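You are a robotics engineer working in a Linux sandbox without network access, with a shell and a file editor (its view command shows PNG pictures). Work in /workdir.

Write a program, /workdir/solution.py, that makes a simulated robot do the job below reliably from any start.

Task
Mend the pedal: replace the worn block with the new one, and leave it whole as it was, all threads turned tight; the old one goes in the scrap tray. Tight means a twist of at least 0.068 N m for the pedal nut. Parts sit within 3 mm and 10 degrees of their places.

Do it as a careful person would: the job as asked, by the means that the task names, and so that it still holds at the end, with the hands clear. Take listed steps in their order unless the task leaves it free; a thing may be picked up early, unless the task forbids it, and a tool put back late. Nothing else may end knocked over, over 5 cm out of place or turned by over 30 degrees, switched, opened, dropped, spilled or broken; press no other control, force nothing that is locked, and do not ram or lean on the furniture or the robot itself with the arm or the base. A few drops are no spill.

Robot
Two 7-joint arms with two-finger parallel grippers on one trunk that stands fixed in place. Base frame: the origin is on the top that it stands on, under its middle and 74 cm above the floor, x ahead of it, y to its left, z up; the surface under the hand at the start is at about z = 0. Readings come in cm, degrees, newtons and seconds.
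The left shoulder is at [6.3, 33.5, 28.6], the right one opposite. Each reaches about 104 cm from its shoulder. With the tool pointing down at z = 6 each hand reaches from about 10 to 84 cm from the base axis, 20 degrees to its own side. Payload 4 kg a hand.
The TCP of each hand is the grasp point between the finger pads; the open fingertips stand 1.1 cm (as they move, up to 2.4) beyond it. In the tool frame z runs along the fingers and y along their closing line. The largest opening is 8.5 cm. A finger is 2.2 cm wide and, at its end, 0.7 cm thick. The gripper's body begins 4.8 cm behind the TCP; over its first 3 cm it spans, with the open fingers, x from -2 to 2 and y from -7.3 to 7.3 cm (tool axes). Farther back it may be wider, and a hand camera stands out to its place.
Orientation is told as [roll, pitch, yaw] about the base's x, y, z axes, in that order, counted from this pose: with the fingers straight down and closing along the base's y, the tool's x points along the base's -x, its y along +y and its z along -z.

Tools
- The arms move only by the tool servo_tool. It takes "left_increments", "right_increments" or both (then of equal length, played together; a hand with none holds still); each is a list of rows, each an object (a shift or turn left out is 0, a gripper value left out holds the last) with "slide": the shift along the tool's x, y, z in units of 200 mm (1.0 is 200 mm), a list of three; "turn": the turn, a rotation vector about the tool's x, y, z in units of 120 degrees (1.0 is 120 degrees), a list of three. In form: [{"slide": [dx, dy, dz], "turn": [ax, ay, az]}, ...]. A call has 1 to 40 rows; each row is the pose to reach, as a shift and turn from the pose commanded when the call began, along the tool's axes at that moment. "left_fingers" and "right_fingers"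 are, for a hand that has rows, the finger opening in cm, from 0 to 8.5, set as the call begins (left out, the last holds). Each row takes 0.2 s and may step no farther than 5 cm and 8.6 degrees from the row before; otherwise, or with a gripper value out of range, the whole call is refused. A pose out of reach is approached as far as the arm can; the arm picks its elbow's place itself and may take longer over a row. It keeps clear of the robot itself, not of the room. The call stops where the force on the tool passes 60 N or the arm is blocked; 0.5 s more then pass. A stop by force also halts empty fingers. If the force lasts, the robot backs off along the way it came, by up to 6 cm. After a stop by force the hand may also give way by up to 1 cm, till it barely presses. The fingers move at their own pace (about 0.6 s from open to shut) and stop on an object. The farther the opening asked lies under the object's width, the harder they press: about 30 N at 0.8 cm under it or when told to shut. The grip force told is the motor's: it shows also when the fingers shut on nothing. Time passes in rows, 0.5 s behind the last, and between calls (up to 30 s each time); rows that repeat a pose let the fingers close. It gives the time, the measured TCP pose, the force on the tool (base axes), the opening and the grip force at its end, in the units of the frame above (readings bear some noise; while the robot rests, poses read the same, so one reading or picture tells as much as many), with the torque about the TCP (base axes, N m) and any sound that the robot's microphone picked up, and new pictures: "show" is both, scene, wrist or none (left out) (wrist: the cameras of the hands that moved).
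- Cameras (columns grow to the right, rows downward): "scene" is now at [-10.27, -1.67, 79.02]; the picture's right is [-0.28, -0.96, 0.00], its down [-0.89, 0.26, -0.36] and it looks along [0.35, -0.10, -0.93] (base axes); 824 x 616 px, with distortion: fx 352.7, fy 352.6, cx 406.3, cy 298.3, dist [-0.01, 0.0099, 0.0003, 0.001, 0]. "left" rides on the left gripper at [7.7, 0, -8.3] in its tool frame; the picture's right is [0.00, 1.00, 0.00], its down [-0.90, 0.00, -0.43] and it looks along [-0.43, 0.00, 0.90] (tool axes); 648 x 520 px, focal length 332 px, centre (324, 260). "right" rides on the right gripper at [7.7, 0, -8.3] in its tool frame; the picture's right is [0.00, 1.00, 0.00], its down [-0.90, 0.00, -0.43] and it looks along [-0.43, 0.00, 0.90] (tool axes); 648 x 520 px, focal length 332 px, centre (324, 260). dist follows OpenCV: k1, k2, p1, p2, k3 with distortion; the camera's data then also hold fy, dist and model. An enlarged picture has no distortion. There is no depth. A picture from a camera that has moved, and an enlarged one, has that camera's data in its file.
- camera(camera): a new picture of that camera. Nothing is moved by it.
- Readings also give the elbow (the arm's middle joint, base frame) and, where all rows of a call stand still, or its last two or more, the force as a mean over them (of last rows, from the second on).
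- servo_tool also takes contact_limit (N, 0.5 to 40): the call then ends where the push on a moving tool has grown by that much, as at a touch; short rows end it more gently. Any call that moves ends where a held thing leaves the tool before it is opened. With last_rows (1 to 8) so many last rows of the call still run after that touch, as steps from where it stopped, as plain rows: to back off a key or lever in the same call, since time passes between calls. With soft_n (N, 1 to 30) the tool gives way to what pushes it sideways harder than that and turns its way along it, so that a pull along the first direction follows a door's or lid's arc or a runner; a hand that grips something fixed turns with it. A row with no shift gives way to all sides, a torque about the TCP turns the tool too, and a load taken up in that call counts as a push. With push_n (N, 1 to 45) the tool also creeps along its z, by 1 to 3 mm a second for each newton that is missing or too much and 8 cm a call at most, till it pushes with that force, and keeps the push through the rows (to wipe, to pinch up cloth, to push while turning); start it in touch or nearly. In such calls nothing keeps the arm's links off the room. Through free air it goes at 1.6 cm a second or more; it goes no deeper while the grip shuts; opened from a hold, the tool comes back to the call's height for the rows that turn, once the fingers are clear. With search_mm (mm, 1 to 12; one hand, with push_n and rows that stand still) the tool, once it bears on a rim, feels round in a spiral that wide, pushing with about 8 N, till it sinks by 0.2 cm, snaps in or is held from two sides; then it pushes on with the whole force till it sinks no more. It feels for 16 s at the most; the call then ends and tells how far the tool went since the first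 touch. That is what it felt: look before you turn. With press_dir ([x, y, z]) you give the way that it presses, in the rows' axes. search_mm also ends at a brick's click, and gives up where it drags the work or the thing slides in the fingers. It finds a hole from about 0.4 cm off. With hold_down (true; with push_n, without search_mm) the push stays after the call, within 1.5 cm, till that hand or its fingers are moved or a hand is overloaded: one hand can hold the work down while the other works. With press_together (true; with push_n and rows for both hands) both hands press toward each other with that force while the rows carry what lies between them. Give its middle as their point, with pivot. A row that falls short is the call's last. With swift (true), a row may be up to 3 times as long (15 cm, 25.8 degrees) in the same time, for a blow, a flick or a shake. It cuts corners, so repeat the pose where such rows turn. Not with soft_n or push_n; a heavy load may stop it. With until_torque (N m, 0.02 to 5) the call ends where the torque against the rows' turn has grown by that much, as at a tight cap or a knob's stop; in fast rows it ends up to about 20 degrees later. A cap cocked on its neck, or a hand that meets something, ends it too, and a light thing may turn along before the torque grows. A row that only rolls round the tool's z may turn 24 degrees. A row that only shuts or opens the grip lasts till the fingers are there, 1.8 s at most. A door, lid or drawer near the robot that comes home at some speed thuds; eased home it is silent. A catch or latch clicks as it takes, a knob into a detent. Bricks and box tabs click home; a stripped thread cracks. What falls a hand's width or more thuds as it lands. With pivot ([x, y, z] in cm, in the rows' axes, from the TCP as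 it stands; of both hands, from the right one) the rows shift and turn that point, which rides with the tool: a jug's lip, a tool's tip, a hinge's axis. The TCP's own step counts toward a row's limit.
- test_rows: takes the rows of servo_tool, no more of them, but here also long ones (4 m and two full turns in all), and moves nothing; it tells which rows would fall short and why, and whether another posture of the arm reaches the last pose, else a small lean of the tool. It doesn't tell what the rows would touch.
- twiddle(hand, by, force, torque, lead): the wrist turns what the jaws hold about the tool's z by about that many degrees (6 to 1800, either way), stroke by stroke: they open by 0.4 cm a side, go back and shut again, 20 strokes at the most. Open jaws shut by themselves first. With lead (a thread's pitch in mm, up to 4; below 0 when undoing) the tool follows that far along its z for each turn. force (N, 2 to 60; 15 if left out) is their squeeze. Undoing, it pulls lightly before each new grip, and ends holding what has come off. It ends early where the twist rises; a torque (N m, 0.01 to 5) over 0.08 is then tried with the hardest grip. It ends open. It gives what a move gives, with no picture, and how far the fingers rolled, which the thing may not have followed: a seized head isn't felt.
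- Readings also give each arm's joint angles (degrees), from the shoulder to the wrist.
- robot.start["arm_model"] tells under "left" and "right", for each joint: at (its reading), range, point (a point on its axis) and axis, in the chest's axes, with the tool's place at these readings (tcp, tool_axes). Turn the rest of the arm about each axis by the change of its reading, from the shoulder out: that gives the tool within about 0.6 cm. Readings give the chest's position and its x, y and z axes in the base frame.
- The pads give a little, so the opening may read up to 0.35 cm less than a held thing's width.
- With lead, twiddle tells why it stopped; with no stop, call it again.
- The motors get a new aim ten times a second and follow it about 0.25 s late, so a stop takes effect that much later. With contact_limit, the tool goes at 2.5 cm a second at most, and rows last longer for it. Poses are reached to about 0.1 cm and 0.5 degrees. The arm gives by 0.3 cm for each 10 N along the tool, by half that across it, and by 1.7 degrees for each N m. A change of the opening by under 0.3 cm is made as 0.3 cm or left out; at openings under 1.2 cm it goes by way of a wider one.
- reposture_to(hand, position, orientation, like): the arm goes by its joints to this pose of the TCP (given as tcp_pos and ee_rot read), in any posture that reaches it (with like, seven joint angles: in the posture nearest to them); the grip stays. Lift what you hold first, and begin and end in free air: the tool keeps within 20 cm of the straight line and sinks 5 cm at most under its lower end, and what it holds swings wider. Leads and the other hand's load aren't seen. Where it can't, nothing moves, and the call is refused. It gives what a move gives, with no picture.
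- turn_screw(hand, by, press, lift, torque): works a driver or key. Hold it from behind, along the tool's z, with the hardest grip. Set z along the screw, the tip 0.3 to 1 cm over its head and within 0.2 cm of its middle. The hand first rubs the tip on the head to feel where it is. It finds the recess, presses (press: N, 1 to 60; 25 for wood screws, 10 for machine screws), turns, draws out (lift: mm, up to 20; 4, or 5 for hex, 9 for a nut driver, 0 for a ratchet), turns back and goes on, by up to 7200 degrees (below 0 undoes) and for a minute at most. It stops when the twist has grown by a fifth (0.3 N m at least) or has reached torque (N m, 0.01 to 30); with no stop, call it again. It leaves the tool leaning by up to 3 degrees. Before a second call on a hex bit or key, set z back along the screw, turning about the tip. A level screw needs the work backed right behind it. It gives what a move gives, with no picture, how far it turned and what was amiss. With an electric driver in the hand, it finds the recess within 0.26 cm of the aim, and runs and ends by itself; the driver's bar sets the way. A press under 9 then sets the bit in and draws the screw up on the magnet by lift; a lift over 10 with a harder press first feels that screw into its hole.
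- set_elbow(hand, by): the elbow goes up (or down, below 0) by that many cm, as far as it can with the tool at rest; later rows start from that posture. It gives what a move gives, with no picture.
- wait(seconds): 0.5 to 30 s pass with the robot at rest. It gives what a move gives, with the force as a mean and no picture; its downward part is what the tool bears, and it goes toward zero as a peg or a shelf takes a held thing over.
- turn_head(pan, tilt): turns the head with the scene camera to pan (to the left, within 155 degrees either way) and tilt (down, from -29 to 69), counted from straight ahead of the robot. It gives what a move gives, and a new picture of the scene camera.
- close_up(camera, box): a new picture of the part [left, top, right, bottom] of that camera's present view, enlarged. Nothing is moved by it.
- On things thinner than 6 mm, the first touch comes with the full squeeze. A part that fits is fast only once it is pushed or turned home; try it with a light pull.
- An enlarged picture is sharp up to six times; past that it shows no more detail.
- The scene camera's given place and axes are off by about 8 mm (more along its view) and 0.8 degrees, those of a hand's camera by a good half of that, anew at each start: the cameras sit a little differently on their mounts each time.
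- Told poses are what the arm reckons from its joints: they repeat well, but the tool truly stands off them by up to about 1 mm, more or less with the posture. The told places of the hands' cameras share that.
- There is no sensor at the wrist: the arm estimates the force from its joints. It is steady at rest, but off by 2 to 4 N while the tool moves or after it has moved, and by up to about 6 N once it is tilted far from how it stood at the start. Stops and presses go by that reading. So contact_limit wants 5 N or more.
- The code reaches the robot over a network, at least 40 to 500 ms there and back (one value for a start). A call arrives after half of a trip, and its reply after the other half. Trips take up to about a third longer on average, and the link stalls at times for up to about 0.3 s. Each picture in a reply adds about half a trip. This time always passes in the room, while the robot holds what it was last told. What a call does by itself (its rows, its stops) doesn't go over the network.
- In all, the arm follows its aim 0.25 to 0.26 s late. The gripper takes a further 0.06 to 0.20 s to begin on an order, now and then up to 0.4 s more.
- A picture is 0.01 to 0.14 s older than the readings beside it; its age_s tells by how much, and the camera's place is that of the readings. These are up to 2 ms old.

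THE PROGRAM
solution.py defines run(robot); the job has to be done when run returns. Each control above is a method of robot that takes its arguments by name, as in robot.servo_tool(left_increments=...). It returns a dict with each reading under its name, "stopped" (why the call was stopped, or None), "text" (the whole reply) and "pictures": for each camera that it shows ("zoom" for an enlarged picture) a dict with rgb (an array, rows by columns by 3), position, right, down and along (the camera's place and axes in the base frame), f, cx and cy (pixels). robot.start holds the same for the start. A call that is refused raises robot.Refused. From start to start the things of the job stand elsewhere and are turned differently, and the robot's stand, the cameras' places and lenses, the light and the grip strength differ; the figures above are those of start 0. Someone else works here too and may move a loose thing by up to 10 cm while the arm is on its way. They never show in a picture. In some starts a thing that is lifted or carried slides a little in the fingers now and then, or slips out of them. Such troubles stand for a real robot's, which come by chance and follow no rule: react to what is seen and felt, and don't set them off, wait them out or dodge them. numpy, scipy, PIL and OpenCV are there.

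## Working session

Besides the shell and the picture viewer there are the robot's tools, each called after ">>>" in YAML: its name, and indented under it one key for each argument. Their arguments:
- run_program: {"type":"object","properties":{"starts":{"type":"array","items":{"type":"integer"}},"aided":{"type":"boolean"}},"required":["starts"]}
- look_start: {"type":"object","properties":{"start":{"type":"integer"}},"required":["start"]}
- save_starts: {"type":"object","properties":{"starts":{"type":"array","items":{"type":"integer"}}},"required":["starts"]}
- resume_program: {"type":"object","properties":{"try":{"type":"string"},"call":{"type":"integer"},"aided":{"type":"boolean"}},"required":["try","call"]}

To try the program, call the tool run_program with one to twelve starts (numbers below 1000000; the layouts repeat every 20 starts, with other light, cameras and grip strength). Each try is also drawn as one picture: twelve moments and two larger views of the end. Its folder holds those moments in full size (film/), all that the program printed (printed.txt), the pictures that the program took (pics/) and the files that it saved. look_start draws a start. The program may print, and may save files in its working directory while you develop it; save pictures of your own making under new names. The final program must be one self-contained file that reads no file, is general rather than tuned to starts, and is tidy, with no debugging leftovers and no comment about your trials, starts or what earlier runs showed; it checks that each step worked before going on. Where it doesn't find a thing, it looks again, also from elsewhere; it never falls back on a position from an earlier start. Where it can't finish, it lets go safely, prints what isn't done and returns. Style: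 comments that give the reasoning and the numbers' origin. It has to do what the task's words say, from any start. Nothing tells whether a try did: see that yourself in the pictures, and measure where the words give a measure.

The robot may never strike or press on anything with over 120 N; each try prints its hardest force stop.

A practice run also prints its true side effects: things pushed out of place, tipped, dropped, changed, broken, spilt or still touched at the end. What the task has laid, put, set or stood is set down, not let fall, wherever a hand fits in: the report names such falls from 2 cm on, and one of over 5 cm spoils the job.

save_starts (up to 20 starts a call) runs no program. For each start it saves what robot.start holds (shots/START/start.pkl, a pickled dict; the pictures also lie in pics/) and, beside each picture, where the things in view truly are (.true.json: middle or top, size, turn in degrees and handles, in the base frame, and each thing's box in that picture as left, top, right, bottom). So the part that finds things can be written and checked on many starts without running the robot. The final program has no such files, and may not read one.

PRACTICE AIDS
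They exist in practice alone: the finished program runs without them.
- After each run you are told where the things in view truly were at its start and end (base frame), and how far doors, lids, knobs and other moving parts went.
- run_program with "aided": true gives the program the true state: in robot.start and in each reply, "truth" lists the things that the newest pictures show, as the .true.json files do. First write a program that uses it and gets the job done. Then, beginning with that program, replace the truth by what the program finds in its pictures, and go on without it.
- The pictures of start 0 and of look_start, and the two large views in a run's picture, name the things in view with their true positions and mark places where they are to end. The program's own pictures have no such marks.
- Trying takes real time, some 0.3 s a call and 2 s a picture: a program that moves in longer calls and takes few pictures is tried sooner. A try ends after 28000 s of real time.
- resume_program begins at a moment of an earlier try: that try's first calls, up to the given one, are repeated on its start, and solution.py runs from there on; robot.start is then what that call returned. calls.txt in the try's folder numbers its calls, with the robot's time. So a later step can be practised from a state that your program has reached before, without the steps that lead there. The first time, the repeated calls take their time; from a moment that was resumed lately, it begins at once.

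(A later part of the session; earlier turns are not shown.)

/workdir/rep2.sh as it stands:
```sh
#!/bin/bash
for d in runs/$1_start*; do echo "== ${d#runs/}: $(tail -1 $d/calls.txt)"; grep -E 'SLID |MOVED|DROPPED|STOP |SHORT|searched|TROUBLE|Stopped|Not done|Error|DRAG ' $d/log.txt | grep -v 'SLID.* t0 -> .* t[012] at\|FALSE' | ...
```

>>> run_program:
  starts: [140,141,142,143,144,145,146,147,148,149,150,151]
  aided: true

```text
start 140: the program ran to its end; ended at 936 s after 444 calls; force stops 0; side effects: none; picture: runs/060_start140/film.png
truly, at the start (base frame, cm): rubber block middle [23.5, 11.3, 9.4], turned -90.0 degrees; new block middle [31.2, 9.4, 4.7], turned -78.0 degrees; end plate middle [23.5, 8.0, 13.3], turned -90.0 degrees; pedal nut middle [23.5, 11.3, 14.0], turned -90.0 degrees; pedal nut middle [23.5, 4.7, 14.0], turned -90.0 degrees; pedal cap middle [23.5, 8.0, 14.2], turned -90.0 degrees; worn block middle [23.5, 4.7, 9.4], turned -90.0 degrees; ped scrap top [23.0, -8.5, 1.3], turned -90.0 degrees; pedal leaflet middle [51.1, 2.4, 13.3], turned -91.0 degrees; scrap tray middle [23.0, -8.5, 2.3], turned -90.0 degrees; pedal body middle [23.5, 8.0, 7.5], turned -90.0 degrees; pedal board middle [23.0, 8.0, 0.8], turned -90.0 degrees
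truly, at the end (base frame, cm): rubber block middle [23.7, 11.5, 9.4], turned -90.0 degrees; new block middle [23.7, 4.9, 9.4], turned 1.0 degrees; end plate middle [23.7, 8.1, 13.3], turned -90.0 degrees; pedal nut middle [23.7, 11.5, 14.0], turned -177.0 degrees; pedal nut middle [23.7, 4.9, 14.0], turned -61.0 degrees; pedal cap middle [23.7, 8.2, 14.2], turned -118.0 degrees; worn block middle [23.1, -8.2, 5.1], turned -89.0 degrees; ped scrap top [23.1, -8.4, 1.3], turned -90.0 degrees; pedal body middle [23.7, 8.2, 7.5], turned -90.0 degrees; pedal leaflet middle [51.1, 2.4, 13.3], turned -91.0 degrees; pedal board middle [23.1, 8.1, 0.8], turned -90.0 degrees; scrap tray middle [23.1, -8.4, 2.3], turned -90.0 degrees
The pedal is mended.

start 141: the program ran to its end; ended at 1110 s after 498 calls; force stops 0; side effects: none; picture: runs/060_start141/film.png
truly, at the start (base frame, cm): rubber block middle [23.5, 16.3, 9.4], turned -90.0 degrees; new block middle [23.5, 21.4, 4.7], turned 31.0 degrees; end plate middle [23.5, 13.0, 13.3], turned -90.0 degrees; pedal nut middle [23.5, 16.3, 14.0], turned -90.0 degrees; pedal nut middle [23.5, 9.7, 14.0], turned -90.0 degrees; pedal cap middle [23.5, 13.0, 14.2], turned -90.0 degrees; worn block middle [23.5, 9.7, 9.4], turned -90.0 degrees; ped scrap top [23.0, -3.5, 1.3], turned -90.0 degrees; pedal leaflet middle [48.8, 11.7, 13.3], turned -98.0 degrees; scrap tray middle [23.0, -3.5, 2.3], turned -90.0 degrees; pedal body middle [23.5, 13.0, 7.5], turned -90.0 degrees; pedal board middle [23.0, 13.0, 0.8], turned -90.0 degrees
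truly, at the end (base frame, cm): rubber block middle [23.4, 16.5, 9.4], turned -90.0 degrees; new block middle [23.3, 9.9, 9.4], turned 0.0 degrees; end plate middle [23.4, 13.2, 13.3], turned -90.0 degrees; pedal nut middle [23.4, 16.5, 14.0], turned -122.0 degrees; pedal nut middle [23.4, 9.9, 14.0], turned -5.0 degrees; pedal cap middle [23.4, 13.2, 14.2], turned -92.0 degrees; worn block middle [22.9, -3.4, 5.1], turned -90.0 degrees; ped scrap top [22.9, -3.4, 1.3], turned -90.0 degrees; pedal body middle [23.4, 13.2, 7.5], turned -90.0 degrees; pedal leaflet middle [48.8, 11.7, 13.3], turned -98.0 degrees; pedal board middle [22.9, 13.1, 0.8], turned -90.0 degrees; scrap tray middle [22.9, -3.4, 2.3], turned -90.0 degrees
The pedal is mended.

start 142: the program ran to its end; ended at 966 s after 456 calls; force stops 0; side effects: none; picture: runs/060_start142/film.png
truly, at the start (base frame, cm): rubber block middle [28.5, 6.3, 9.4], turned -90.0 degrees; new block middle [35.2, 3.7, 4.7], turned 100.0 degrees; end plate middle [28.5, 3.0, 13.3], turned -90.0 degrees; pedal nut middle [28.5, 6.3, 14.0], turned -90.0 degrees; pedal nut middle [28.5, -0.3, 14.0], turned -90.0 degrees; pedal cap middle [28.5, 3.0, 14.2], turned -90.0 degrees; worn block middle [28.5, -0.3, 9.4], turned -90.0 degrees; ped scrap top [28.0, -13.5, 1.3], turned -90.0 degrees; pedal leaflet middle [53.2, 8.8, 13.3], turned -100.0 degrees; pedal body middle [28.5, 3.0, 7.5], turned -90.0 degrees; pedal board middle [28.0, 3.0, 0.8], turned -90.0 degrees; scrap tray middle [28.0, -13.5, 2.3], turned -90.0 degrees
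truly, at the end (base frame, cm): rubber block middle [28.5, 6.3, 9.4], turned -90.0 degrees; new block middle [28.5, -0.3, 9.4], turned 180.0 degrees; end plate middle [28.5, 2.9, 13.3], turned -90.0 degrees; pedal nut middle [28.5, 6.2, 14.0], turned -9.0 degrees; pedal nut middle [28.5, -0.4, 14.0], turned -152.0 degrees; pedal cap middle [28.5, 2.9, 14.2], turned -152.0 degrees; worn block middle [28.1, -13.5, 5.1], turned 180.0 degrees; ped scrap top [28.0, -13.5, 1.3], turned -90.0 degrees; pedal body middle [28.5, 2.9, 7.5], turned -90.0 degrees; pedal leaflet middle [53.2, 8.8, 13.3], turned -100.0 degrees; pedal board middle [28.0, 3.0, 0.8], turned -90.0 degrees; scrap tray middle [28.0, -13.5, 2.3], turned -90.0 degrees
The pedal is mended.

start 143: the program ran to its end; ended at 1084 s after 445 calls; force stops 0; side effects: none; picture: runs/060_start143/film.png
truly, at the start (base frame, cm): rubber block middle [23.5, 11.3, 9.4], turned -90.0 degrees; new block middle [21.2, 27.8, 4.7], turned -34.0 degrees; end plate middle [23.5, 8.0, 13.3], turned -90.0 degrees; pedal nut middle [23.5, 11.3, 14.0], turned -90.0 degrees; pedal nut middle [23.5, 4.7, 14.0], turned -90.0 degrees; pedal cap middle [23.5, 8.0, 14.2], turned -90.0 degrees; worn block middle [23.5, 4.7, 9.4], turned -90.0 degrees; ped scrap top [23.0, -8.5, 1.3], turned -90.0 degrees; pedal leaflet middle [48.8, 5.2, 13.3], turned -91.0 degrees; scrap tray middle [23.0, -8.5, 2.3], turned -90.0 degrees; pedal body middle [23.5, 8.0, 7.5], turned -90.0 degrees; pedal board middle [23.0, 8.0, 0.8], turned -90.0 degrees
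truly, at the end (base frame, cm): rubber block middle [23.7, 11.4, 9.4], turned -90.0 degrees; new block middle [23.7, 4.8, 9.4], turned 0.0 degrees; end plate middle [23.7, 8.1, 13.3], turned -90.0 degrees; pedal nut middle [23.7, 11.3, 14.0], turned 123.0 degrees; pedal nut middle [23.7, 4.7, 14.0], turned 177.0 degrees; pedal cap middle [23.7, 8.0, 14.2], turned -46.0 degrees; worn block middle [23.0, -8.4, 5.1], turned -90.0 degrees; ped scrap top [23.1, -8.5, 1.3], turned -90.0 degrees; pedal body middle [23.7, 8.0, 7.5], turned -90.0 degrees; pedal leaflet middle [48.8, 5.2, 13.3], turned -91.0 degrees; pedal board middle [23.1, 8.0, 0.8], turned -90.0 degrees; scrap tray middle [23.1, -8.5, 2.3], turned -90.0 degrees
The pedal is mended.

start 144: the program ran to its end; ended at 1160 s after 486 calls; force stops 0; side effects: none; picture: runs/060_start144/film.png
truly, at the start (base frame, cm): rubber block middle [23.5, 11.3, 9.4], turned -90.0 degrees; new block middle [22.9, 30.8, 4.7], turned 140.0 degrees; end plate middle [23.5, 8.0, 13.3], turned -90.0 degrees; pedal nut middle [23.5, 11.3, 14.0], turned -90.0 degrees; pedal nut middle [23.5, 4.7, 14.0], turned -90.0 degrees; pedal cap middle [23.5, 8.0, 14.2], turned -90.0 degrees; worn block middle [23.5, 4.7, 9.4], turned -90.0 degrees; ped scrap top [23.0, -8.5, 1.3], turned -90.0 degrees; pedal leaflet middle [45.6, 16.1, 13.3], turned -92.0 degrees; scrap tray middle [23.0, -8.5, 2.3], turned -90.0 degrees; pedal body middle [23.5, 8.0, 7.5], turned -90.0 degrees; pedal board middle [23.0, 8.0, 0.8], turned -90.0 degrees
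truly, at the end (base frame, cm): rubber block middle [23.1, 11.0, 9.4], turned -86.0 degrees; new block middle [23.5, 4.4, 9.4], turned -180.0 degrees; end plate middle [23.3, 7.6, 13.3], turned -86.0 degrees; pedal nut middle [23.1, 10.9, 14.0], turned 57.0 degrees; pedal nut middle [23.5, 4.3, 14.0], turned -16.0 degrees; pedal cap middle [23.3, 7.6, 14.2], turned -100.0 degrees; worn block middle [23.0, -8.5, 5.1], turned -89.0 degrees; ped scrap top [23.0, -8.5, 1.3], turned -90.0 degrees; pedal body middle [23.3, 7.6, 7.5], turned -86.0 degrees; pedal leaflet middle [45.6, 16.1, 13.3], turned -92.0 degrees; pedal board middle [23.0, 8.0, 0.8], turned -90.0 degrees; scrap tray middle [23.0, -8.5, 2.3], turned -90.0 degrees
The pedal is mended.

start 145: the program ran to its end; ended at 1088 s after 453 calls; force stops 0; side effects: none; picture: runs/060_start145/film.png
truly, at the start (base frame, cm): rubber block middle [28.5, 11.3, 9.4], turned -90.0 degrees; new block middle [34.3, 16.7, 4.7], turned 158.0 degrees; end plate middle [28.5, 8.0, 13.3], turned -90.0 degrees; pedal nut middle [28.5, 11.3, 14.0], turned -90.0 degrees; pedal nut middle [28.5, 4.7, 14.0], turned -90.0 degrees; pedal cap middle [28.5, 8.0, 14.2], turned -90.0 degrees; worn block middle [28.5, 4.7, 9.4], turned -90.0 degrees; ped scrap top [28.0, -8.5, 1.3], turned -90.0 degrees; pedal leaflet middle [53.2, 6.0, 13.3], turned -87.0 degrees; pedal body middle [28.5, 8.0, 7.5], turned -90.0 degrees; scrap tray middle [28.0, -8.5, 2.3], turned -90.0 degrees; pedal board middle [28.0, 8.0, 0.8], turned -90.0 degrees
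truly, at the end (base frame, cm): rubber block middle [28.5, 11.2, 9.4], turned -90.0 degrees; new block middle [28.5, 4.6, 9.4], turned 178.0 degrees; end plate middle [28.5, 7.9, 13.3], turned -91.0 degrees; pedal nut middle [28.6, 11.2, 14.0], turned 63.0 degrees; pedal nut middle [28.5, 4.6, 14.0], turned 108.0 degrees; pedal cap middle [28.5, 7.9, 14.2], turned -103.0 degrees; worn block middle [28.0, -8.4, 5.1], turned -90.0 degrees; ped scrap top [28.0, -8.5, 1.3], turned -90.0 degrees; pedal body middle [28.5, 7.9, 7.5], turned -90.0 degrees; pedal leaflet middle [53.2, 6.0, 13.3], turned -87.0 degrees; pedal board middle [28.0, 8.0, 0.8], turned -90.0 degrees; scrap tray middle [28.0, -8.5, 2.3], turned -90.0 degrees
The pedal is mended.

start 146: the program ran to its end; ended at 958 s after 467 calls; force stops 0; side effects: none; picture: runs/060_start146/film.png
truly, at the start (base frame, cm): rubber block middle [18.5, 1.3, 9.4], turned -90.0 degrees; new block middle [23.3, 18.4, 4.7], turned -88.0 degrees; end plate middle [18.5, -2.0, 13.3], turned -90.0 degrees; pedal nut middle [18.5, 1.3, 14.0], turned -90.0 degrees; pedal nut middle [18.5, -5.3, 14.0], turned -90.0 degrees; pedal cap middle [18.5, -2.0, 14.2], turned -90.0 degrees; worn block middle [18.5, -5.3, 9.4], turned -90.0 degrees; ped scrap top [18.0, -18.5, 1.3], turned -90.0 degrees; pedal leaflet middle [39.9, 5.6, 13.3], turned -91.0 degrees
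truly, at the end (base frame, cm): rubber block middle [18.4, 1.2, 9.4], turned -91.0 degrees; new block middle [18.4, -5.4, 9.4], turned -91.0 degrees; end plate middle [18.4, -2.1, 13.3], turned -91.0 degrees; pedal nut middle [18.5, 1.2, 14.0], turned -60.0 degrees; pedal nut middle [18.4, -5.4, 14.0], turned 107.0 degrees; pedal cap middle [18.4, -2.1, 14.2], turned -106.0 degrees; worn block middle [20.5, -15.5, 5.1], turned -91.0 degrees; ped scrap top [18.0, -18.5, 1.3], turned -90.0 degrees; pedal leaflet middle [39.9, 5.6, 13.3], turned -91.0 degrees; pedal body middle [18.4, -2.1, 7.5], turned -91.0 degrees; pedal board middle [18.0, -2.0, 0.8], turned -90.0 degrees; scrap tray middle [18.0, -18.5, 2.3], turned -90.0 degrees
The pedal is mended.

start 147: the program ran to its end; ended at 1159 s after 455 calls; force stops 0; side effects: none; picture: runs/060_start147/film.png
truly, at the start (base frame, cm): rubber block middle [23.5, 21.3, 9.4], turned -90.0 degrees; new block middle [24.5, 9.9, 4.7], turned -1.0 degrees; end plate middle [23.5, 18.0, 13.3], turned -90.0 degrees; pedal nut middle [23.5, 21.3, 14.0], turned -90.0 degrees; pedal nut middle [23.5, 14.7, 14.0], turned -90.0 degrees; pedal cap middle [23.5, 18.0, 14.2], turned -90.0 degrees; worn block middle [23.5, 14.7, 9.4], turned -90.0 degrees; ped scrap top [23.0, 1.5, 1.3], turned -90.0 degrees; pedal leaflet middle [47.0, 8.5, 13.3], turned -92.0 degrees; scrap tray middle [23.0, 1.5, 2.3], turned -90.0 degrees; pedal body middle [23.5, 18.0, 7.5], turned -90.0 degrees; pedal board middle [23.0, 18.0, 0.8], turned -90.0 degrees
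truly, at the end (base frame, cm): rubber block middle [23.6, 21.4, 9.4], turned -90.0 degrees; new block middle [23.6, 14.8, 9.4], turned 0.0 degrees; end plate middle [23.6, 18.1, 13.3], turned -90.0 degrees; pedal nut middle [23.6, 21.4, 14.0], turned -114.0 degrees; pedal nut middle [23.6, 14.8, 14.0], turned 13.0 degrees; pedal cap middle [23.6, 18.1, 14.2], turned -150.0 degrees; worn block middle [23.0, 1.7, 5.1], turned -90.0 degrees; ped scrap top [23.0, 1.6, 1.3], turned -90.0 degrees; pedal body middle [23.6, 18.1, 7.5], turned -90.0 degrees; pedal leaflet middle [47.0, 8.5, 13.3], turned -92.0 degrees; pedal board middle [23.0, 18.1, 0.8], turned -90.0 degrees; scrap tray middle [23.0, 1.6, 2.3], turned -90.0 degrees
The pedal is mended.

start 148: the program ran to its end; ended at 1041 s after 501 calls; force stops 0; side effects: none; picture: runs/060_start148/film.png
truly, at the start (base frame, cm): rubber block middle [33.5, 6.3, 9.4], turned -90.0 degrees; new block middle [38.7, 19.0, 4.7], turned 76.0 degrees; end plate middle [33.5, 3.0, 13.3], turned -90.0 degrees; pedal nut middle [33.5, 6.3, 14.0], turned -90.0 degrees; pedal nut middle [33.5, -0.3, 14.0], turned -90.0 degrees; pedal cap middle [33.5, 3.0, 14.2], turned -90.0 degrees; worn block middle [33.5, -0.3, 9.4], turned -90.0 degrees; ped scrap top [33.0, -13.5, 1.3], turned -90.0 degrees; pedal leaflet middle [56.0, 8.9, 13.3], turned -94.0 degrees; pedal body middle [33.5, 3.0, 7.5], turned -90.0 degrees; scrap tray middle [33.0, -13.5, 2.3], turned -90.0 degrees; pedal board middle [33.0, 3.0, 0.8], turned -90.0 degrees
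truly, at the end (base frame, cm): rubber block middle [33.6, 6.6, 9.4], turned -90.0 degrees; new block middle [33.6, 0.0, 9.4], turned 90.0 degrees; end plate middle [33.6, 3.3, 13.3], turned -90.0 degrees; pedal nut middle [33.6, 6.6, 14.0], turned -137.0 degrees; pedal nut middle [33.6, 0.0, 14.0], turned 79.0 degrees; pedal cap middle [33.6, 3.3, 14.2], turned -76.0 degrees; worn block middle [33.3, -13.3, 5.1], turned -180.0 degrees; ped scrap top [33.0, -13.4, 1.3], turned -90.0 degrees; pedal leaflet middle [56.0, 8.9, 13.3], turned -94.0 degrees; pedal body middle [33.6, 3.3, 7.5], turned -90.0 degrees; pedal board middle [33.0, 3.1, 0.8], turned -90.0 degrees; scrap tray middle [33.0, -13.4, 2.3], turned -90.0 degrees
The pedal is mended.

start 149: the program ran to its end; ended at 1124 s after 453 calls; force stops 0; side effects: none; picture: runs/060_start149/film.png
truly, at the start (base frame, cm): rubber block middle [28.5, 11.3, 9.4], turned -90.0 degrees; new block middle [34.4, 27.3, 4.7], turned -92.0 degrees; end plate middle [28.5, 8.0, 13.3], turned -90.0 degrees; pedal nut middle [28.5, 11.3, 14.0], turned -90.0 degrees; pedal nut middle [28.5, 4.7, 14.0], turned -90.0 degrees; pedal cap middle [28.5, 8.0, 14.2], turned -90.0 degrees; worn block middle [28.5, 4.7, 9.4], turned -90.0 degrees; ped scrap top [28.0, -8.5, 1.3], turned -90.0 degrees; pedal leaflet middle [54.4, 5.4, 13.3], turned -100.0 degrees; pedal body middle [28.5, 8.0, 7.5], turned -90.0 degrees; pedal board middle [28.0, 8.0, 0.8], turned -90.0 degrees; scrap tray middle [28.0, -8.5, 2.3], turned -90.0 degrees
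truly, at the end (base frame, cm): rubber block middle [28.5, 11.2, 9.4], turned -90.0 degrees; new block middle [28.5, 4.6, 9.4], turned -90.0 degrees; end plate middle [28.5, 7.9, 13.3], turned -90.0 degrees; pedal nut middle [28.5, 11.2, 14.0], turned 121.0 degrees; pedal nut middle [28.5, 4.6, 14.0], turned 99.0 degrees; pedal cap middle [28.5, 7.9, 14.2], turned -90.0 degrees; worn block middle [28.0, -8.4, 5.1], turned -90.0 degrees; ped scrap top [28.0, -8.5, 1.3], turned -90.0 degrees; pedal body middle [28.5, 7.9, 7.5], turned -90.0 degrees; pedal leaflet middle [54.4, 5.4, 13.3], turned -100.0 degrees; pedal board middle [28.0, 8.0, 0.8], turned -90.0 degrees; scrap tray middle [28.0, -8.5, 2.3], turned -90.0 degrees
The pedal is mended.

start 150: the program ran to its end; ended at 1066 s after 456 calls; force stops 0; side effects: none; picture: runs/060_start150/film.png
truly, at the start (base frame, cm): rubber block middle [23.5, 11.3, 9.4], turned -90.0 degrees; new block middle [29.2, 19.1, 4.7], turned -31.0 degrees; end plate middle [23.5, 8.0, 13.3], turned -90.0 degrees; pedal nut middle [23.5, 11.3, 14.0], turned -90.0 degrees; pedal nut middle [23.5, 4.7, 14.0], turned -90.0 degrees; pedal cap middle [23.5, 8.0, 14.2], turned -90.0 degrees; worn block middle [23.5, 4.7, 9.4], turned -90.0 degrees; ped scrap top [23.0, -8.5, 1.3], turned -90.0 degrees; pedal leaflet middle [47.5, 1.2, 13.3], turned -88.0 degrees; scrap tray middle [23.0, -8.5, 2.3], turned -90.0 degrees; pedal body middle [23.5, 8.0, 7.5], turned -90.0 degrees; pedal board middle [23.0, 8.0, 0.8], turned -90.0 degrees
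truly, at the end (base frame, cm): rubber block middle [23.7, 11.5, 9.4], turned -90.0 degrees; new block middle [23.7, 4.9, 9.4], turned 0.0 degrees; end plate middle [23.7, 8.2, 13.3], turned -90.0 degrees; pedal nut middle [23.7, 11.5, 14.0], turned 63.0 degrees; pedal nut middle [23.7, 4.9, 14.0], turned 41.0 degrees; pedal cap middle [23.7, 8.2, 14.2], turned -80.0 degrees; worn block middle [23.0, -8.2, 5.1], turned -90.0 degrees; ped scrap top [23.1, -8.4, 1.3], turned -90.0 degrees; pedal body middle [23.7, 8.2, 7.5], turned -90.0 degrees; pedal leaflet middle [47.5, 1.2, 13.3], turned -88.0 degrees; pedal board middle [23.1, 8.1, 0.8], turned -90.0 degrees; scrap tray middle [23.1, -8.4, 2.3], turned -90.0 degrees
The pedal is mended.

start 151: the program ran to its end; ended at 1016 s after 488 calls; force stops 0; side effects: none; picture: runs/060_start151/film.png
truly, at the start (base frame, cm): rubber block middle [23.5, 11.3, 9.4], turned -90.0 degrees; new block middle [31.2, 17.9, 4.7], turned 37.0 degrees; end plate middle [23.5, 8.0, 13.3], turned -90.0 degrees; pedal nut middle [23.5, 11.3, 14.0], turned -90.0 degrees; pedal nut middle [23.5, 4.7, 14.0], turned -90.0 degrees; pedal cap middle [23.5, 8.0, 14.2], turned -90.0 degrees; worn block middle [23.5, 4.7, 9.4], turned -90.0 degrees; ped scrap top [23.0, -8.5, 1.3], turned -90.0 degrees; pedal leaflet middle [51.1, 3.3, 13.3], turned -86.0 degrees; scrap tray middle [23.0, -8.5, 2.3], turned -90.0 degrees; pedal body middle [23.5, 8.0, 7.5], turned -90.0 degrees; pedal board middle [23.0, 8.0, 0.8], turned -90.0 degrees
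truly, at the end (base frame, cm): rubber block middle [23.6, 11.4, 9.4], turned -90.0 degrees; new block middle [23.6, 4.8, 9.4], turned 90.0 degrees; end plate middle [23.6, 8.0, 13.3], turned -90.0 degrees; pedal nut middle [23.6, 11.4, 14.0], turned 168.0 degrees; pedal nut middle [23.6, 4.8, 14.0], turned 17.0 degrees; pedal cap middle [23.6, 8.1, 14.2], turned -44.0 degrees; worn block middle [23.1, -8.3, 5.1], turned -90.0 degrees; ped scrap top [23.1, -8.5, 1.3], turned -90.0 degrees; pedal body middle [23.6, 8.1, 7.5], turned -90.0 degrees; pedal leaflet middle [51.1, 3.3, 13.3], turned -86.0 degrees; pedal board middle [23.0, 8.0, 0.8], turned -90.0 degrees; scrap tray middle [23.1, -8.5, 2.3], turned -90.0 degrees
The pedal is mended.
```

```bash
cd /workdir; ./rep2.sh 060 140 10; grep -h TWIDDLE runs/060_*/log.txt | sed -E 's/.*TWIDDLE ([0-9.]+) .*(stopped[^]]*).*/\1 \2/' | cut -c1-70 | sort | uniq -c
```

```text
== 060_start140: 444 936.2 s camera
[ 482.5] searched new block: over home 1.69: p [23.66  4.84 15.38] yaw -89.2 tilt 0.1 w 2.29 F [-3.2 -1.8  2.7] el [19.79, -19.5, 66.0]  rub
== 060_start141: 498 1110.3 s camera
   SLID new block [0.06 0.03 4.47] t1 -> [0.07 0.07 4.46] t8 at 480.0 (held 4.4 s)
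[ 496.4] searched new block: over home 0.98: p [23.44 10.36 15.01] yaw -89.9 tilt -7.0 w 2.28 F [ 0.2 -0.4  0.6] el [19.8, -12.21, 62.5]  ru
[ 534.1] DROPPED end plate: p [23.52 13.41 16.56] yaw -89.5 tilt 0.1 w 0.00 F [0.2 0.1 4.3] el [19.19, -13.51, 63.4]  
   SLID first nut [0.08 0.03 2.03] t0 -> [0.14 0.02 2.1 ] t7 at 638.9 (held 6.9 s)
== 060_start142: 456 965.9 s camera
   SLID end plate [-0.01 -0.02  1.34] t1 -> [0.03 0.04 1.11] t6 at 394.8 (held 4.0 s)
== 060_start143: 445 1083.4 s camera
[ 498.0] searched new block: over home 0.39: p [23.66  4.68 14.26] yaw -89.6 tilt 0.6 w 2.32 F [-1.3 -1.7  0.1] el [19.3, -18.92, 65.92]  ru
== 060_start144: 486 1159.9 s camera
[ 545.4] searched new block: over home -0.05: p [23.42  4.42 13.74] yaw -89.4 tilt 0.2 w 2.28 F [-0.1 -0.1  3.9] el [19.81, -18.79, 65.69]  
   SLID end plate [0.02 0.06 2.15] t1 -> [ 0.1  -0.09  3.11] t0 at 580.7 (held 9.4 s)
[ 580.7] DROPPED end plate: p [23.4   7.58 16.51] yaw -85.2 tilt 0.5 w 0.00 F [ 0.3 -0.8  3.9] el [20.0, -18.19, 65.4]  
== 060_start145: 453 1087.8 s camera
   SLID end plate [-0.07  0.02  2.14] t0 -> [-0.04 -0.    2.15] t7 at 538.6 (held 10.1 s)
   SLID end plate [-0.04 -0.    2.15] t7 -> [-0.03  0.04  2.1 ] t0 at 543.7 (held 15.2 s)
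   STOP stopped in row 2 (right hand): it sank and bears again, or is held from two sides; the commanded pose is now the measured one
[ 543.7] searched end plate: over home -0.02: p [28.45  7.92 15.5 ] yaw -89.7 tilt 0.3 w 3.40 F [-1.9  0.1  4.4] el [21.8, -17.3, 64.32]  en
== 060_start146: 467 958.1 s camera
   MOVED pedal cap [15.  17.1  1.6] -> [22.3 18.9  1.6] y-149 t0 at 895.2 tcp [14.91, 17.09, 6.0]
== 060_start147: 455 1158.8 s camera
   SLID worn block [-0.04  0.01  4.24] t1 -> [-0.03 -0.01  4.93] t1 at 517.2 (held 8.1 s)
[ 579.7] searched new block: over home 0.29: p [23.57 14.74 14.04] yaw -90.8 tilt -0.3 w 2.30 F [0.9 0.  1.8] el [22.21, -12.01, 61.21]  rub
== 060_start148: 501 1041.2 s camera
[ 481.9] searched new block: over home 3.94: p [33.6   0.05 17.8 ] yaw -90.2 tilt -1.6 w 2.28 F [ 2.1 -4.4  6.6] el [25.0, -24.5, 65.21]  ru
[ 486.1] searched new block: over home 3.49: p [3.360e+01 3.000e-02 1.735e+01] yaw -90.2 tilt -1.5 w 2.28 F [ 1.9 -5.8  7.8] el [25.09, -24.
== 060_start149: 453 1123.1 s camera
== 060_start150: 456 1065.2 s camera
== 060_start151: 488 1016.0 s camera
[ 480.5] searched new block: over home 0.78: p [23.63  4.85 14.55] yaw -89.4 tilt -0.3 w 2.33 F [-2.1 -0.9  1.9] el [20.0, -18.81, 65.68]  r
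   SLID first nut [-0.4  -0.01  2.12] t1 -> [-0.26 -0.03  2.18] t15 at 557.0 (held 6.4 s)
      4 0.085 stopped: the twist at the wrist rose to the '
     20 0.1 stopped: the twist at the wrist rose to the '
      1 [ 768.9]    TWIDDLE 0.1 ['fingers rolled: 120.0', 'strokes: 2']: p [28
      1 [ 824.5]    TWIDDLE 0.1 ['fingers rolled: 120.0', 'strokes: 2']: p [23
      1 [ 926.5]    TWIDDLE 0.1 ['fingers rolled: 120.0', 'strokes: 2']: p [23
      1 [1003.5]    TWIDDLE 0.1 ['fingers rolled: 120.0', 'strokes: 3']: p [23
```

```bash
cd /workdir; for s in 140 143 144 147 148 151 142 149; do echo == $s; grep -E 'closed on new block|in hand .*new block|(lowered|searched|seated) new block|set down new' runs/060_start$s/log.txt | sed -E 's/ el \[[^]]*\]//; s/rubber block[^|]*\| //; s/\| worn block[^|]*//; s/^ +//' | cut -c1-230; done
```

```text
== 140
[ 450.0] closed on new block: p [31.3   9.46  8.9 ] yaw -167.2 tilt 0.1 w 2.33 F [-0.6  0.6  1.6]  
in hand [-0.09 -0.    8.01] rot [ 0.4 -0.1  0.1] -> [-0.1  -0.05  8.06] rot [ 0.4 -0.1  0. ] q 0.75 truth new block foot~[-0.02 -0.03  7.96] t1 (hand tilt -0)
in hand [-0.1  -0.05  8.06] rot [ 0.4 -0.1  0. ] -> [-0.12 -0.07  8.12] rot [ 0.4 -0.1 -0. ] q 0.96 truth new block foot~[-0.09 -0.04  7.98] t0 (hand tilt 0)
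[ 481.5] lowered new block: over home 2.14: p [23.63  4.86 15.83] yaw -89.2 tilt 0.1 w 2.29 F [-2.8 -1.3 -0.8]  new block [23.7, 4.8, 11.6] y1 t0 | pedal body [23.6, 8.0, 7.5] y-90 t0
[ 482.5] searched new block: over home 1.69: p [23.66  4.84 15.38] yaw -89.2 tilt 0.1 w 2.29 F [-3.2 -1.8  2.7]  new block [23.7, 4.8, 11.2] y1 t0 | pedal body [23.6, 8.0, 7.5] y-90 t0
[ 487.7] seated new block: over home 0.03: p [23.68  4.86 13.72] yaw -89.3 tilt 0.1 w 2.29 F [-3.5 -1.2  2.1]  new block [23.7, 4.8, 9.5] y1 t0 | pedal body [23.7, 8.0, 7.5] y-90 t0
== 143
[ 475.0] closed on new block: p [21.21 27.82  9.09] yaw -124.3 tilt 0.3 w 2.32 F [-2.  -0.3 -0.7]  
in hand [-0.03 -0.    8.13] rot [ 0.3 -0.3 -0.1] -> [-0.08 -0.01  8.2 ] rot [ 0.  -0.3 -0.2] q 0.99 truth new block foot~[-0.01 -0.01  8.18] t0 (hand tilt 0)
in hand [-0.08 -0.01  8.2 ] rot [ 0.  -0.3 -0.2] -> [-0.1   0.01  8.22] rot [ 0.1 -0.1 -0.2] q 1.00 truth new block foot~[-0.03 -0.05  8.21] t0 (hand tilt 0)
[ 488.1] lowered new block: over home 8.35: p [23.65  4.79 22.22] yaw -89.5 tilt 0.5 w 2.32 F [-1.  -2.1 -1.8]  new block [23.6, 4.8, 17.9] y0 t0 | pedal body [23.6, 8.0, 7.5] y-90 t0
[ 498.0] searched new block: over home 0.39: p [23.66  4.68 14.26] yaw -89.6 tilt 0.6 w 2.32 F [-1.3 -1.7  0.1]  new block [23.6, 4.7, 9.9] y0 t1 | pedal body [23.6, 8.0, 7.5] y-90 t0
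[ 501.6] seated new block: over home -0.10: p [23.63  4.67 13.77] yaw -89.5 tilt 0.6 w 2.32 F [-2.8  0.   1.6]  new block [23.6, 4.7, 9.4] y0 t0 | pedal body [23.6, 8.0, 7.5] y-90 t0
== 144
[ 506.0] closed on new block: p [23.04 30.75  9.03] yaw -129.9 tilt 0.1 w 2.32 F [-0.5  0.9  1.8]  
in hand [-0.07 -0.    8.09] rot [-0.2 -0.1 -0.1] -> [-0.1   0.    8.15] rot [ 0.1 -0.2 -0.2] q 0.79 truth new block foot~[-0.05 -0.03  8.11] t1 (hand tilt 0)
in hand [-0.1   0.    8.15] rot [ 0.1 -0.2 -0.2] -> [-0.17 -0.08  8.19] rot [ 0.2 -0.1 -0.2] q 0.95 truth new block foot~[-0.06 -0.07  8.12] t0 (hand tilt -0)
[ 521.5] lowered new block: over home 7.64: p [23.56  4.75 21.43] yaw -89.5 tilt 0.1 w 2.28 F [-0.2 -0.4  1.4]  new block [23.6, 4.7, 17.1] y-179 t0 | pedal body [23.5, 8.0, 7.5] y-90 t0
[ 545.4] searched new block: over home -0.05: p [23.42  4.42 13.74] yaw -89.4 tilt 0.2 w 2.28 F [-0.1 -0.1  3.9]  new block [23.5, 4.4, 9.4] y-179 t0 | pedal body [23.2, 7.6, 7.5] y-86 t0
[ 548.2] seated new block: over home -0.05: p [23.44  4.41 13.74] yaw -89.4 tilt 0.2 w 2.28 F [0.5 0.8 0.3]  new block [23.5, 4.4, 9.4] y-179 t0 | pedal body [23.2, 7.6, 7.5] y-86 t0
== 147
[ 551.7] closed on new block: p [24.49  9.87  8.98] yaw -91.1 tilt -0.1 w 2.30 F [-0.  -0.4  2.4]  
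in hand [0.04 0.   8.03] rot [0.  0.1 0.3] -> [-0.03 -0.01  8.1 ] rot [-0.1  0.   0.4] q 0.85 truth new block foot~[0.   0.03 8.11] t0 (hand tilt 0)
in hand [-0.03 -0.01  8.1 ] rot [-0.1  0.   0.4] -> [-0.    0.03  8.12] rot [-0.2  0.3  0.5] q 0.97 truth new block foot~[0.03 0.02 8.1 ] t0 (hand tilt 0)
[ 566.8] lowered new block: over home 8.32: p [23.57 14.79 22.07] yaw -90.8 tilt -0.4 w 2.30 F [1.5 0.3 0.6]  new block [23.6, 14.8, 17.8] y-1 t0 | pedal body [23.6, 18.0, 7.5] y-90 t0
[ 579.7] searched new block: over home 0.29: p [23.57 14.74 14.04] yaw -90.8 tilt -0.3 w 2.30 F [0.9 0.  1.8]  new block [23.5, 14.7, 9.8] y-1 t0 | pedal body [23.6, 18.0, 7.5] y-90 t0
[ 583.7] seated new block: over home -0.07: p [23.61 14.74 13.68] yaw -90.8 tilt -0.3 w 2.41 F [0.4 0.8 3.3]  new block [23.6, 14.7, 9.4] y-1 t0 | pedal body [23.6, 18.0, 7.5] y-90 t0
== 148
[ 459.8] closed on new block: p [38.78 19.1   8.93] yaw -103.8 tilt 0.0 w 2.33 F [ 0.8 -2.9  1.7]  
in hand [-0.07  0.    7.98] rot [ 0.4 -0.   0.3] -> [-0.05 -0.09  8.01] rot [1.  0.  0.2] q 0.59 truth new block foot~[-0.03 -0.04  8.01] t1 (hand tilt -0)
in hand [-0.13 -0.13  8.22] rot [1.2 1.  0.2] -> [-0.08 -0.14  8.23] rot [1.3 0.9 0.2] q 0.96 truth new block foot~[-0.01 -0.01  8.05] t1 (hand tilt 0)
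[ 480.9] lowered new block: over home 4.09: p [3.361e+01 2.000e-02 1.795e+01] yaw -90.1 tilt -1.4 w 2.28 F [ 2.3 -1.5 -0.1]  new block [33.6, -0.2, 13.7] y90 t2 | pedal body [33.5, 3.1, 7.5] y-90 t0
[ 481.9] searched new block: over home 3.94: p [33.6   0.05 17.8 ] yaw -90.2 tilt -1.6 w 2.28 F [ 2.1 -4.4  6.6]  new block [33.6, -0.2, 13.6] y90 t2 | pedal body [33.5, 3.1, 7.5] y-90 t0
[ 486.1] searched new block: over home 3.49: p [3.360e+01 3.000e-02 1.735e+01] yaw -90.2 tilt -1.5 w 2.28 F [ 1.9 -5.8  7.8]  new block [33.6, -0.1, 13.1] y90 t2 | pedal body [33.5, 3.1, 7.5] y-90 t0
[ 489.3] seated new block: over home 3.00: p [3.361e+01 2.000e-02 1.686e+01] yaw -90.2 tilt -1.3 w 2.28 F [ 2.  -4.8 -0.6]  new block [33.6, -0.1, 12.6] y90 t2 | pedal body [33.5, 3.1, 7.5] y-90 t0
in hand [-0.08 -0.14  8.23] rot [1.3 0.9 0.2] -> [-0.13 -0.07  8.17] rot [0.9 0.9 0.3] q 0.76 truth new block foot~[-0.05 -0.03  8.06] t1 (hand tilt -1)
[ 505.6] set down new block: p [27.24 -0.88  8.94] yaw -180.2 tilt -0.9 w 2.40 F [ 1.5 -2.1  0.5]  
[ 525.1] closed on new block: p [27.13 -0.82  8.96] yaw -180.8 tilt 0.0 w 2.33 F [ 1.3 -2.5  2.7]  
in hand [-0.02  0.    7.98] rot [-0.3 -0.  -0. ] -> [-0.08  0.01  8.04] rot [-0.3 -0.1 -0.1] q 0.76 truth new block foot~[-0.05 -0.02  8.07] t0 (hand tilt -0)
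in hand [-0.08  0.01  8.04] rot [-0.3 -0.1 -0.1] -> [-0.13  0.05  8.07] rot [-0.2  0.  -0.1] q 0.91 truth new block foot~[-0.08 -0.02  8.04] t0 (hand tilt 0)
[ 555.1] lowered new block: over home -0.04: p [33.5   0.   13.66] yaw -89.6 tilt 0.0 w 2.28 F [ 1.9 -2.4  0.9]  new block [33.5, -0.1, 9.4] y90 t0 | pedal body [33.5, 3.2, 7.5] y-90 t0
[ 555.1] seated new block: over home -0.04: p [33.5   0.   13.66] yaw -89.6 tilt 0.0 w 2.28 F [ 1.9 -2.4  0.9]  new block [33.5, -0.1, 9.4] y90 t0 | pedal body [33.5, 3.2, 7.5] y-90 t0
== 151
[ 454.5] closed on new block: p [31.25 17.96  9.01] yaw -142.6 tilt 0.1 w 2.33 F [1.  1.2 0.8]  
in hand [-0.01  0.    8.  ] rot [ 0.1 -0.1 -0.2] -> [-0.05  0.    8.06] rot [ 0.1 -0.1 -0.1] q 0.95 truth new block foot~[-0.06  0.01  8.14] t0 (hand tilt 0)
in hand [-0.05  0.    8.06] rot [ 0.1 -0.1 -0.1] -> [-0.01  0.01  8.1 ] rot [-0.   0.1 -0.1] q 0.99 truth new block foot~[-0.05  0.02  8.15] t0 (hand tilt 0)
[ 479.5] lowered new block: over home 1.51: p [23.62  4.85 15.28] yaw -89.4 tilt -0.3 w 2.33 F [ 0.   0.9 -1.4]  new block [23.6, 4.8, 11.0] y91 t0 | pedal body [23.5, 8.0, 7.5] y-90 t0
[ 480.5] searched new block: over home 0.78: p [23.63  4.85 14.55] yaw -89.4 tilt -0.3 w 2.33 F [-2.1 -0.9  1.9]  new block [23.6, 4.8, 10.3] y91 t0 | pedal body [23.6, 8.0, 7.5] y-90 t0
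[ 484.4] seated new block: over home -0.07: p [23.64  4.83 13.7 ] yaw -89.4 tilt -0.2 w 2.33 F [-0.4  0.5  0.4]  new block [23.6, 4.8, 9.4] y91 t0 | pedal body [23.6, 8.0, 7.5] y-90 t0
== 142
[ 465.7] closed on new block: p [35.1   3.69  8.83] yaw -169.6 tilt -0.2 w 2.28 F [-1.6 -0.2  1.7]  
in hand [0.02 0.   7.95] rot [ 0.2  0.2 -0.1] -> [ 0.1  -0.04  8.  ] rot [ 0.5  0.1 -0.1] q 0.73 truth new block foot~[0.07 0.01 7.99] t1 (hand tilt -0)
in hand [ 0.1  -0.04  8.  ] rot [ 0.5  0.1 -0.1] -> [ 0.11 -0.08  8.03] rot [ 0.5  0.3 -0.1] q 0.94 truth new block foot~[ 0.15 -0.04  7.93] t1 (hand tilt 0)
[ 499.2] lowered new block: over home -0.08: p [28.52 -0.34 13.56] yaw -90.4 tilt -0.5 w 2.28 F [-3.6 -1.   3. ]  new block [28.5, -0.3, 9.4] y180 t0 | pedal body [28.5, 3.0, 7.5] y-90 t0
[ 499.2] seated new block: over home -0.08: p [28.52 -0.34 13.56] yaw -90.4 tilt -0.5 w 2.28 F [-3.6 -1.   3. ]  new block [28.5, -0.3, 9.4] y180 t0 | pedal body [28.5, 3.0, 7.5] y-90 t0
== 149
[ 547.0] closed on new block: p [34.35 27.32  9.07] yaw -92.0 tilt 0.4 w 2.28 F [ 0.8 -0.2  0.8]  
in hand [-0.07  0.    8.12] rot [ 0.2 -0.4  0.3] -> [-0.13 -0.02  8.21] rot [-0.  -0.6  0.3] q 0.81 truth new block foot~[-0.06  0.04  8.26] t0 (hand tilt 0)
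in hand [-0.13 -0.02  8.21] rot [-0.  -0.6  0.3] -> [-0.15 -0.03  8.23] rot [ 0.2 -0.4  0.3] q 0.95 truth new block foot~[ 0.01 -0.04  8.18] t1 (hand tilt -0)
[ 586.4] lowered new block: over home 0.42: p [28.53  4.71 14.26] yaw -90.5 tilt 0.5 w 2.28 F [-0.1  0.1 -1.1]  new block [28.5, 4.7, 9.9] y-91 t0 | pedal body [28.5, 8.0, 7.5] y-90 t0
[ 586.4] seated new block: over home 0.42: p [28.53  4.71 14.26] yaw -90.5 tilt 0.5 w 2.28 F [-0.1  0.1 -1.1]  new block [28.5, 4.7, 9.9] y-91 t0 | pedal body [28.5, 8.0, 7.5] y-90 t0
```

```bash
cd /workdir; for s in 141 144; do echo == $s; f=runs/060_start$s/log.txt; n=$(grep -n 'DROPPED' $f | head -1 | cut -d: -f1); sed -n "$((n-11)),$((n+60))p" $f | grep -v -E 'fit#|doubt' | sed -E 's/ el \[[^]]*\]//; s/^ +//' | cut -c1-220 | awk '$0!=l{print} {l=$0}' | head -24; done
```

```text
== 141
truth end plate [26.8, 32.1, 1.1] y-150 t0
[ 520.9] touched ground, error -0.01: p [26.77 32.24  3.03] yaw -149.7 tilt -0.1 w 5.02 F [-0.9 -0.4  0.8]  
[ 522.3] closed on end plate: p [26.75 32.36  3.36] yaw -150.0 tilt 0.0 w 3.38 F [-1.4 -0.3  2.6]  
in hand [-0.07  0.    2.39] rot [ 0.2  0.  -0.1] -> [-0.01 -0.03  2.38] rot [ 0.2 -0.  -0.3] q 0.90 truth end plate foot~[0.01 0.01 2.48] t0 (hand tilt 0)
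pedal truth pedal body [23.5, 13.2, 7.5] y-90 t0
in hand [-0.01 -0.03  2.38] rot [ 0.2 -0.  -0.3] -> [ 0.01 -0.02  2.36] rot [ 0.1 -0.  -0.3] q 0.94 truth end plate foot~[-0.05  0.06  2.42] t0 (hand tilt 0)
SLID end plate [-0.02  0.03  2.3 ] t0 -> [-0.21 -0.16  3.26] t0 at 534.1 (held 9.7 s)
[ 534.1] DROPPED end plate: p [23.52 13.41 16.56] yaw -89.5 tilt 0.1 w 0.00 F [0.2 0.1 4.3]  
truth end plate [23.4, 13.2, 13.4] y-90 t0
grasp end plate [ 23.3  13.2  14.6 -89.9   0. ] 0.0 0 merit 2.7
truth end plate [23.4, 13.2, 13.4] y-90 t0
[ 597.4] closed on end plate: p [23.41 13.15 14.67] yaw -89.6 tilt 0.0 w 3.34 F [-1.  -1.5 -0.8]  
in hand [ 0.06 -0.    1.44] rot [-0.2  0.   0.3] -> [ 0.09 -0.04  1.4 ] rot [-0.3 -0.   0.3] q 0.96 truth end plate foot~[0.06 0.01 1.42] t1 (hand tilt 0)
pedal truth pedal body [23.5, 13.2, 7.5] y-90 t0
in hand [ 0.09 -0.04  1.4 ] rot [-0.3 -0.   0.3] -> [0.1  0.02 1.45] rot [-0.3  0.2  0.3] q 0.93 truth end plate foot~[0.06 0.04 1.51] t1 (hand tilt -0)
[ 609.3] lowered end plate: over home -0.06: p [23.42 13.18 14.64] yaw -90.1 tilt -0.4 w 3.34 F [-0.2 -0.6  1. ]  end plate [23.5, 13.2, 13.4] y-90 t0 | pedal body [23.5, 13.2, 7.5] y-90 t0
[ 609.3] seated end plate: over home -0.06: p [23.42 13.18 14.64] yaw -90.1 tilt -0.4 w 3.34 F [-0.2 -0.6  1. ]  end plate [23.5, 13.2, 13.4] y-90 t0 | pedal body [23.5, 13.2, 7.5] y-90 t0
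grasp first nut [  31.5  -15.     2.6 -150.5    7.5] 0.0 0 merit 3.2
truth pedal nut [29.8, -17.9, 0.6] y60 t0 | pedal nut [31.8, -14.9, 0.6] y-120 t0
[ 628.5] touched ground, error -0.02: p [ 31.51 -15.     2.52] yaw -150.0 tilt 7.6 w 2.62 F [-0.9 -0.4 -0.1]  
[ 629.9] closed on first nut: p [ 31.51 -14.99   2.57] yaw -150.0 tilt 7.6 w 0.99 F [-1.  -0.4  0.1]  
spot for first nut [  28.8   24.1    3.6 -150.     0. ] need 2
SLID first nut [0.08 0.03 2.03] t0 -> [0.14 0.02 2.1 ] t7 at 638.9 (held 6.9 s)
[ 647.3] set down first nut: p [28.81 24.15  3.59] yaw -150.0 tilt 0.2 w 0.99 F [-0.6  0.6 -1.5]  
== 144
truth end plate [18.0, 19.1, 1.1] y-61 t0
[ 567.7] touched ground, error 0.02: p [18.05 19.    2.99] yaw -61.0 tilt 0.0 w 5.00 F [-0.1 -0.7  1.7]  
[ 569.2] closed on end plate: p [17.91 19.07  3.23] yaw -60.9 tilt 0.2 w 3.40 F [-1.6 -1.4  4.9]  
in hand [-0.11  0.    2.3 ] rot [ 0.4 -0.2 -0.1] -> [-0.07  0.04  2.28] rot [ 0.5 -0.3 -0.6] q 0.90 truth end plate foot~[0.04 0.03 2.26] t1 (hand tilt -0)
pedal truth pedal body [23.2, 7.6, 7.5] y-86 t0
in hand [-0.07  0.04  2.28] rot [ 0.5 -0.3 -0.6] -> [ 0.02 -0.    2.3 ] rot [ 0.6 -0.3 -0.7] q 0.97 truth end plate foot~[-0.    0.04  2.37] t1 (hand tilt 0)
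SLID end plate [0.02 0.06 2.15] t1 -> [ 0.1  -0.09  3.11] t0 at 580.7 (held 9.4 s)
[ 580.7] DROPPED end plate: p [23.4   7.58 16.51] yaw -85.2 tilt 0.5 w 0.00 F [ 0.3 -0.8  3.9]  
truth end plate [23.3, 7.7, 13.4] y-86 t0
```

```bash
cd /workdir && ls && wc -l src/*.py && cat build.py
```

```text
build.py
cal.py
capstand.py
carry.py
carry2.py
col.py
devlib.py
drop.py
drop_new.py
drop_top.py
drop_worn.py
ed.py
exp17.py
final_v1.py
grid.py
htest.py
lib0.py
mont.py
off.py
pics
plan.py
planv.py
rep.sh
rep2.sh
runs
shots
solution.py
src
src_v1
src_v2
src_v3
src_v4
src_v5
src_v6
src_v7
src_v8
src_v9
start0
t1.py
tip_new.py
twist.py
v
vis.py
wtest.py
  191 src/a_geometry.py
  216 src/b_vision.py
  226 src/c_hand.py
 1186 src/d_job.py
 1819 total
import sys,glob
final=len(sys.argv)>1 and sys.argv[1]=='final'
src=''.join(open(f).read() for f in sorted(glob.glob('src/*.py')))
out=[]
for l in src.split('\n'):
    if l.endswith('#dev'):
        if not final: out.append(l)
    elif l.endswith('#final'):
        if final: out.append(l[:-6].rstrip())
    else: out.append(l)
s='\n'.join(out)
if not final: s+='\n'+open('devlib.py').read()
if len(sys.argv)>2: s+='\n'+open(sys.argv[2]).read()
compile(s,'solution.py','exec')
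open('solution.py','w').write(s)
print('built',len(out),'lines')
```

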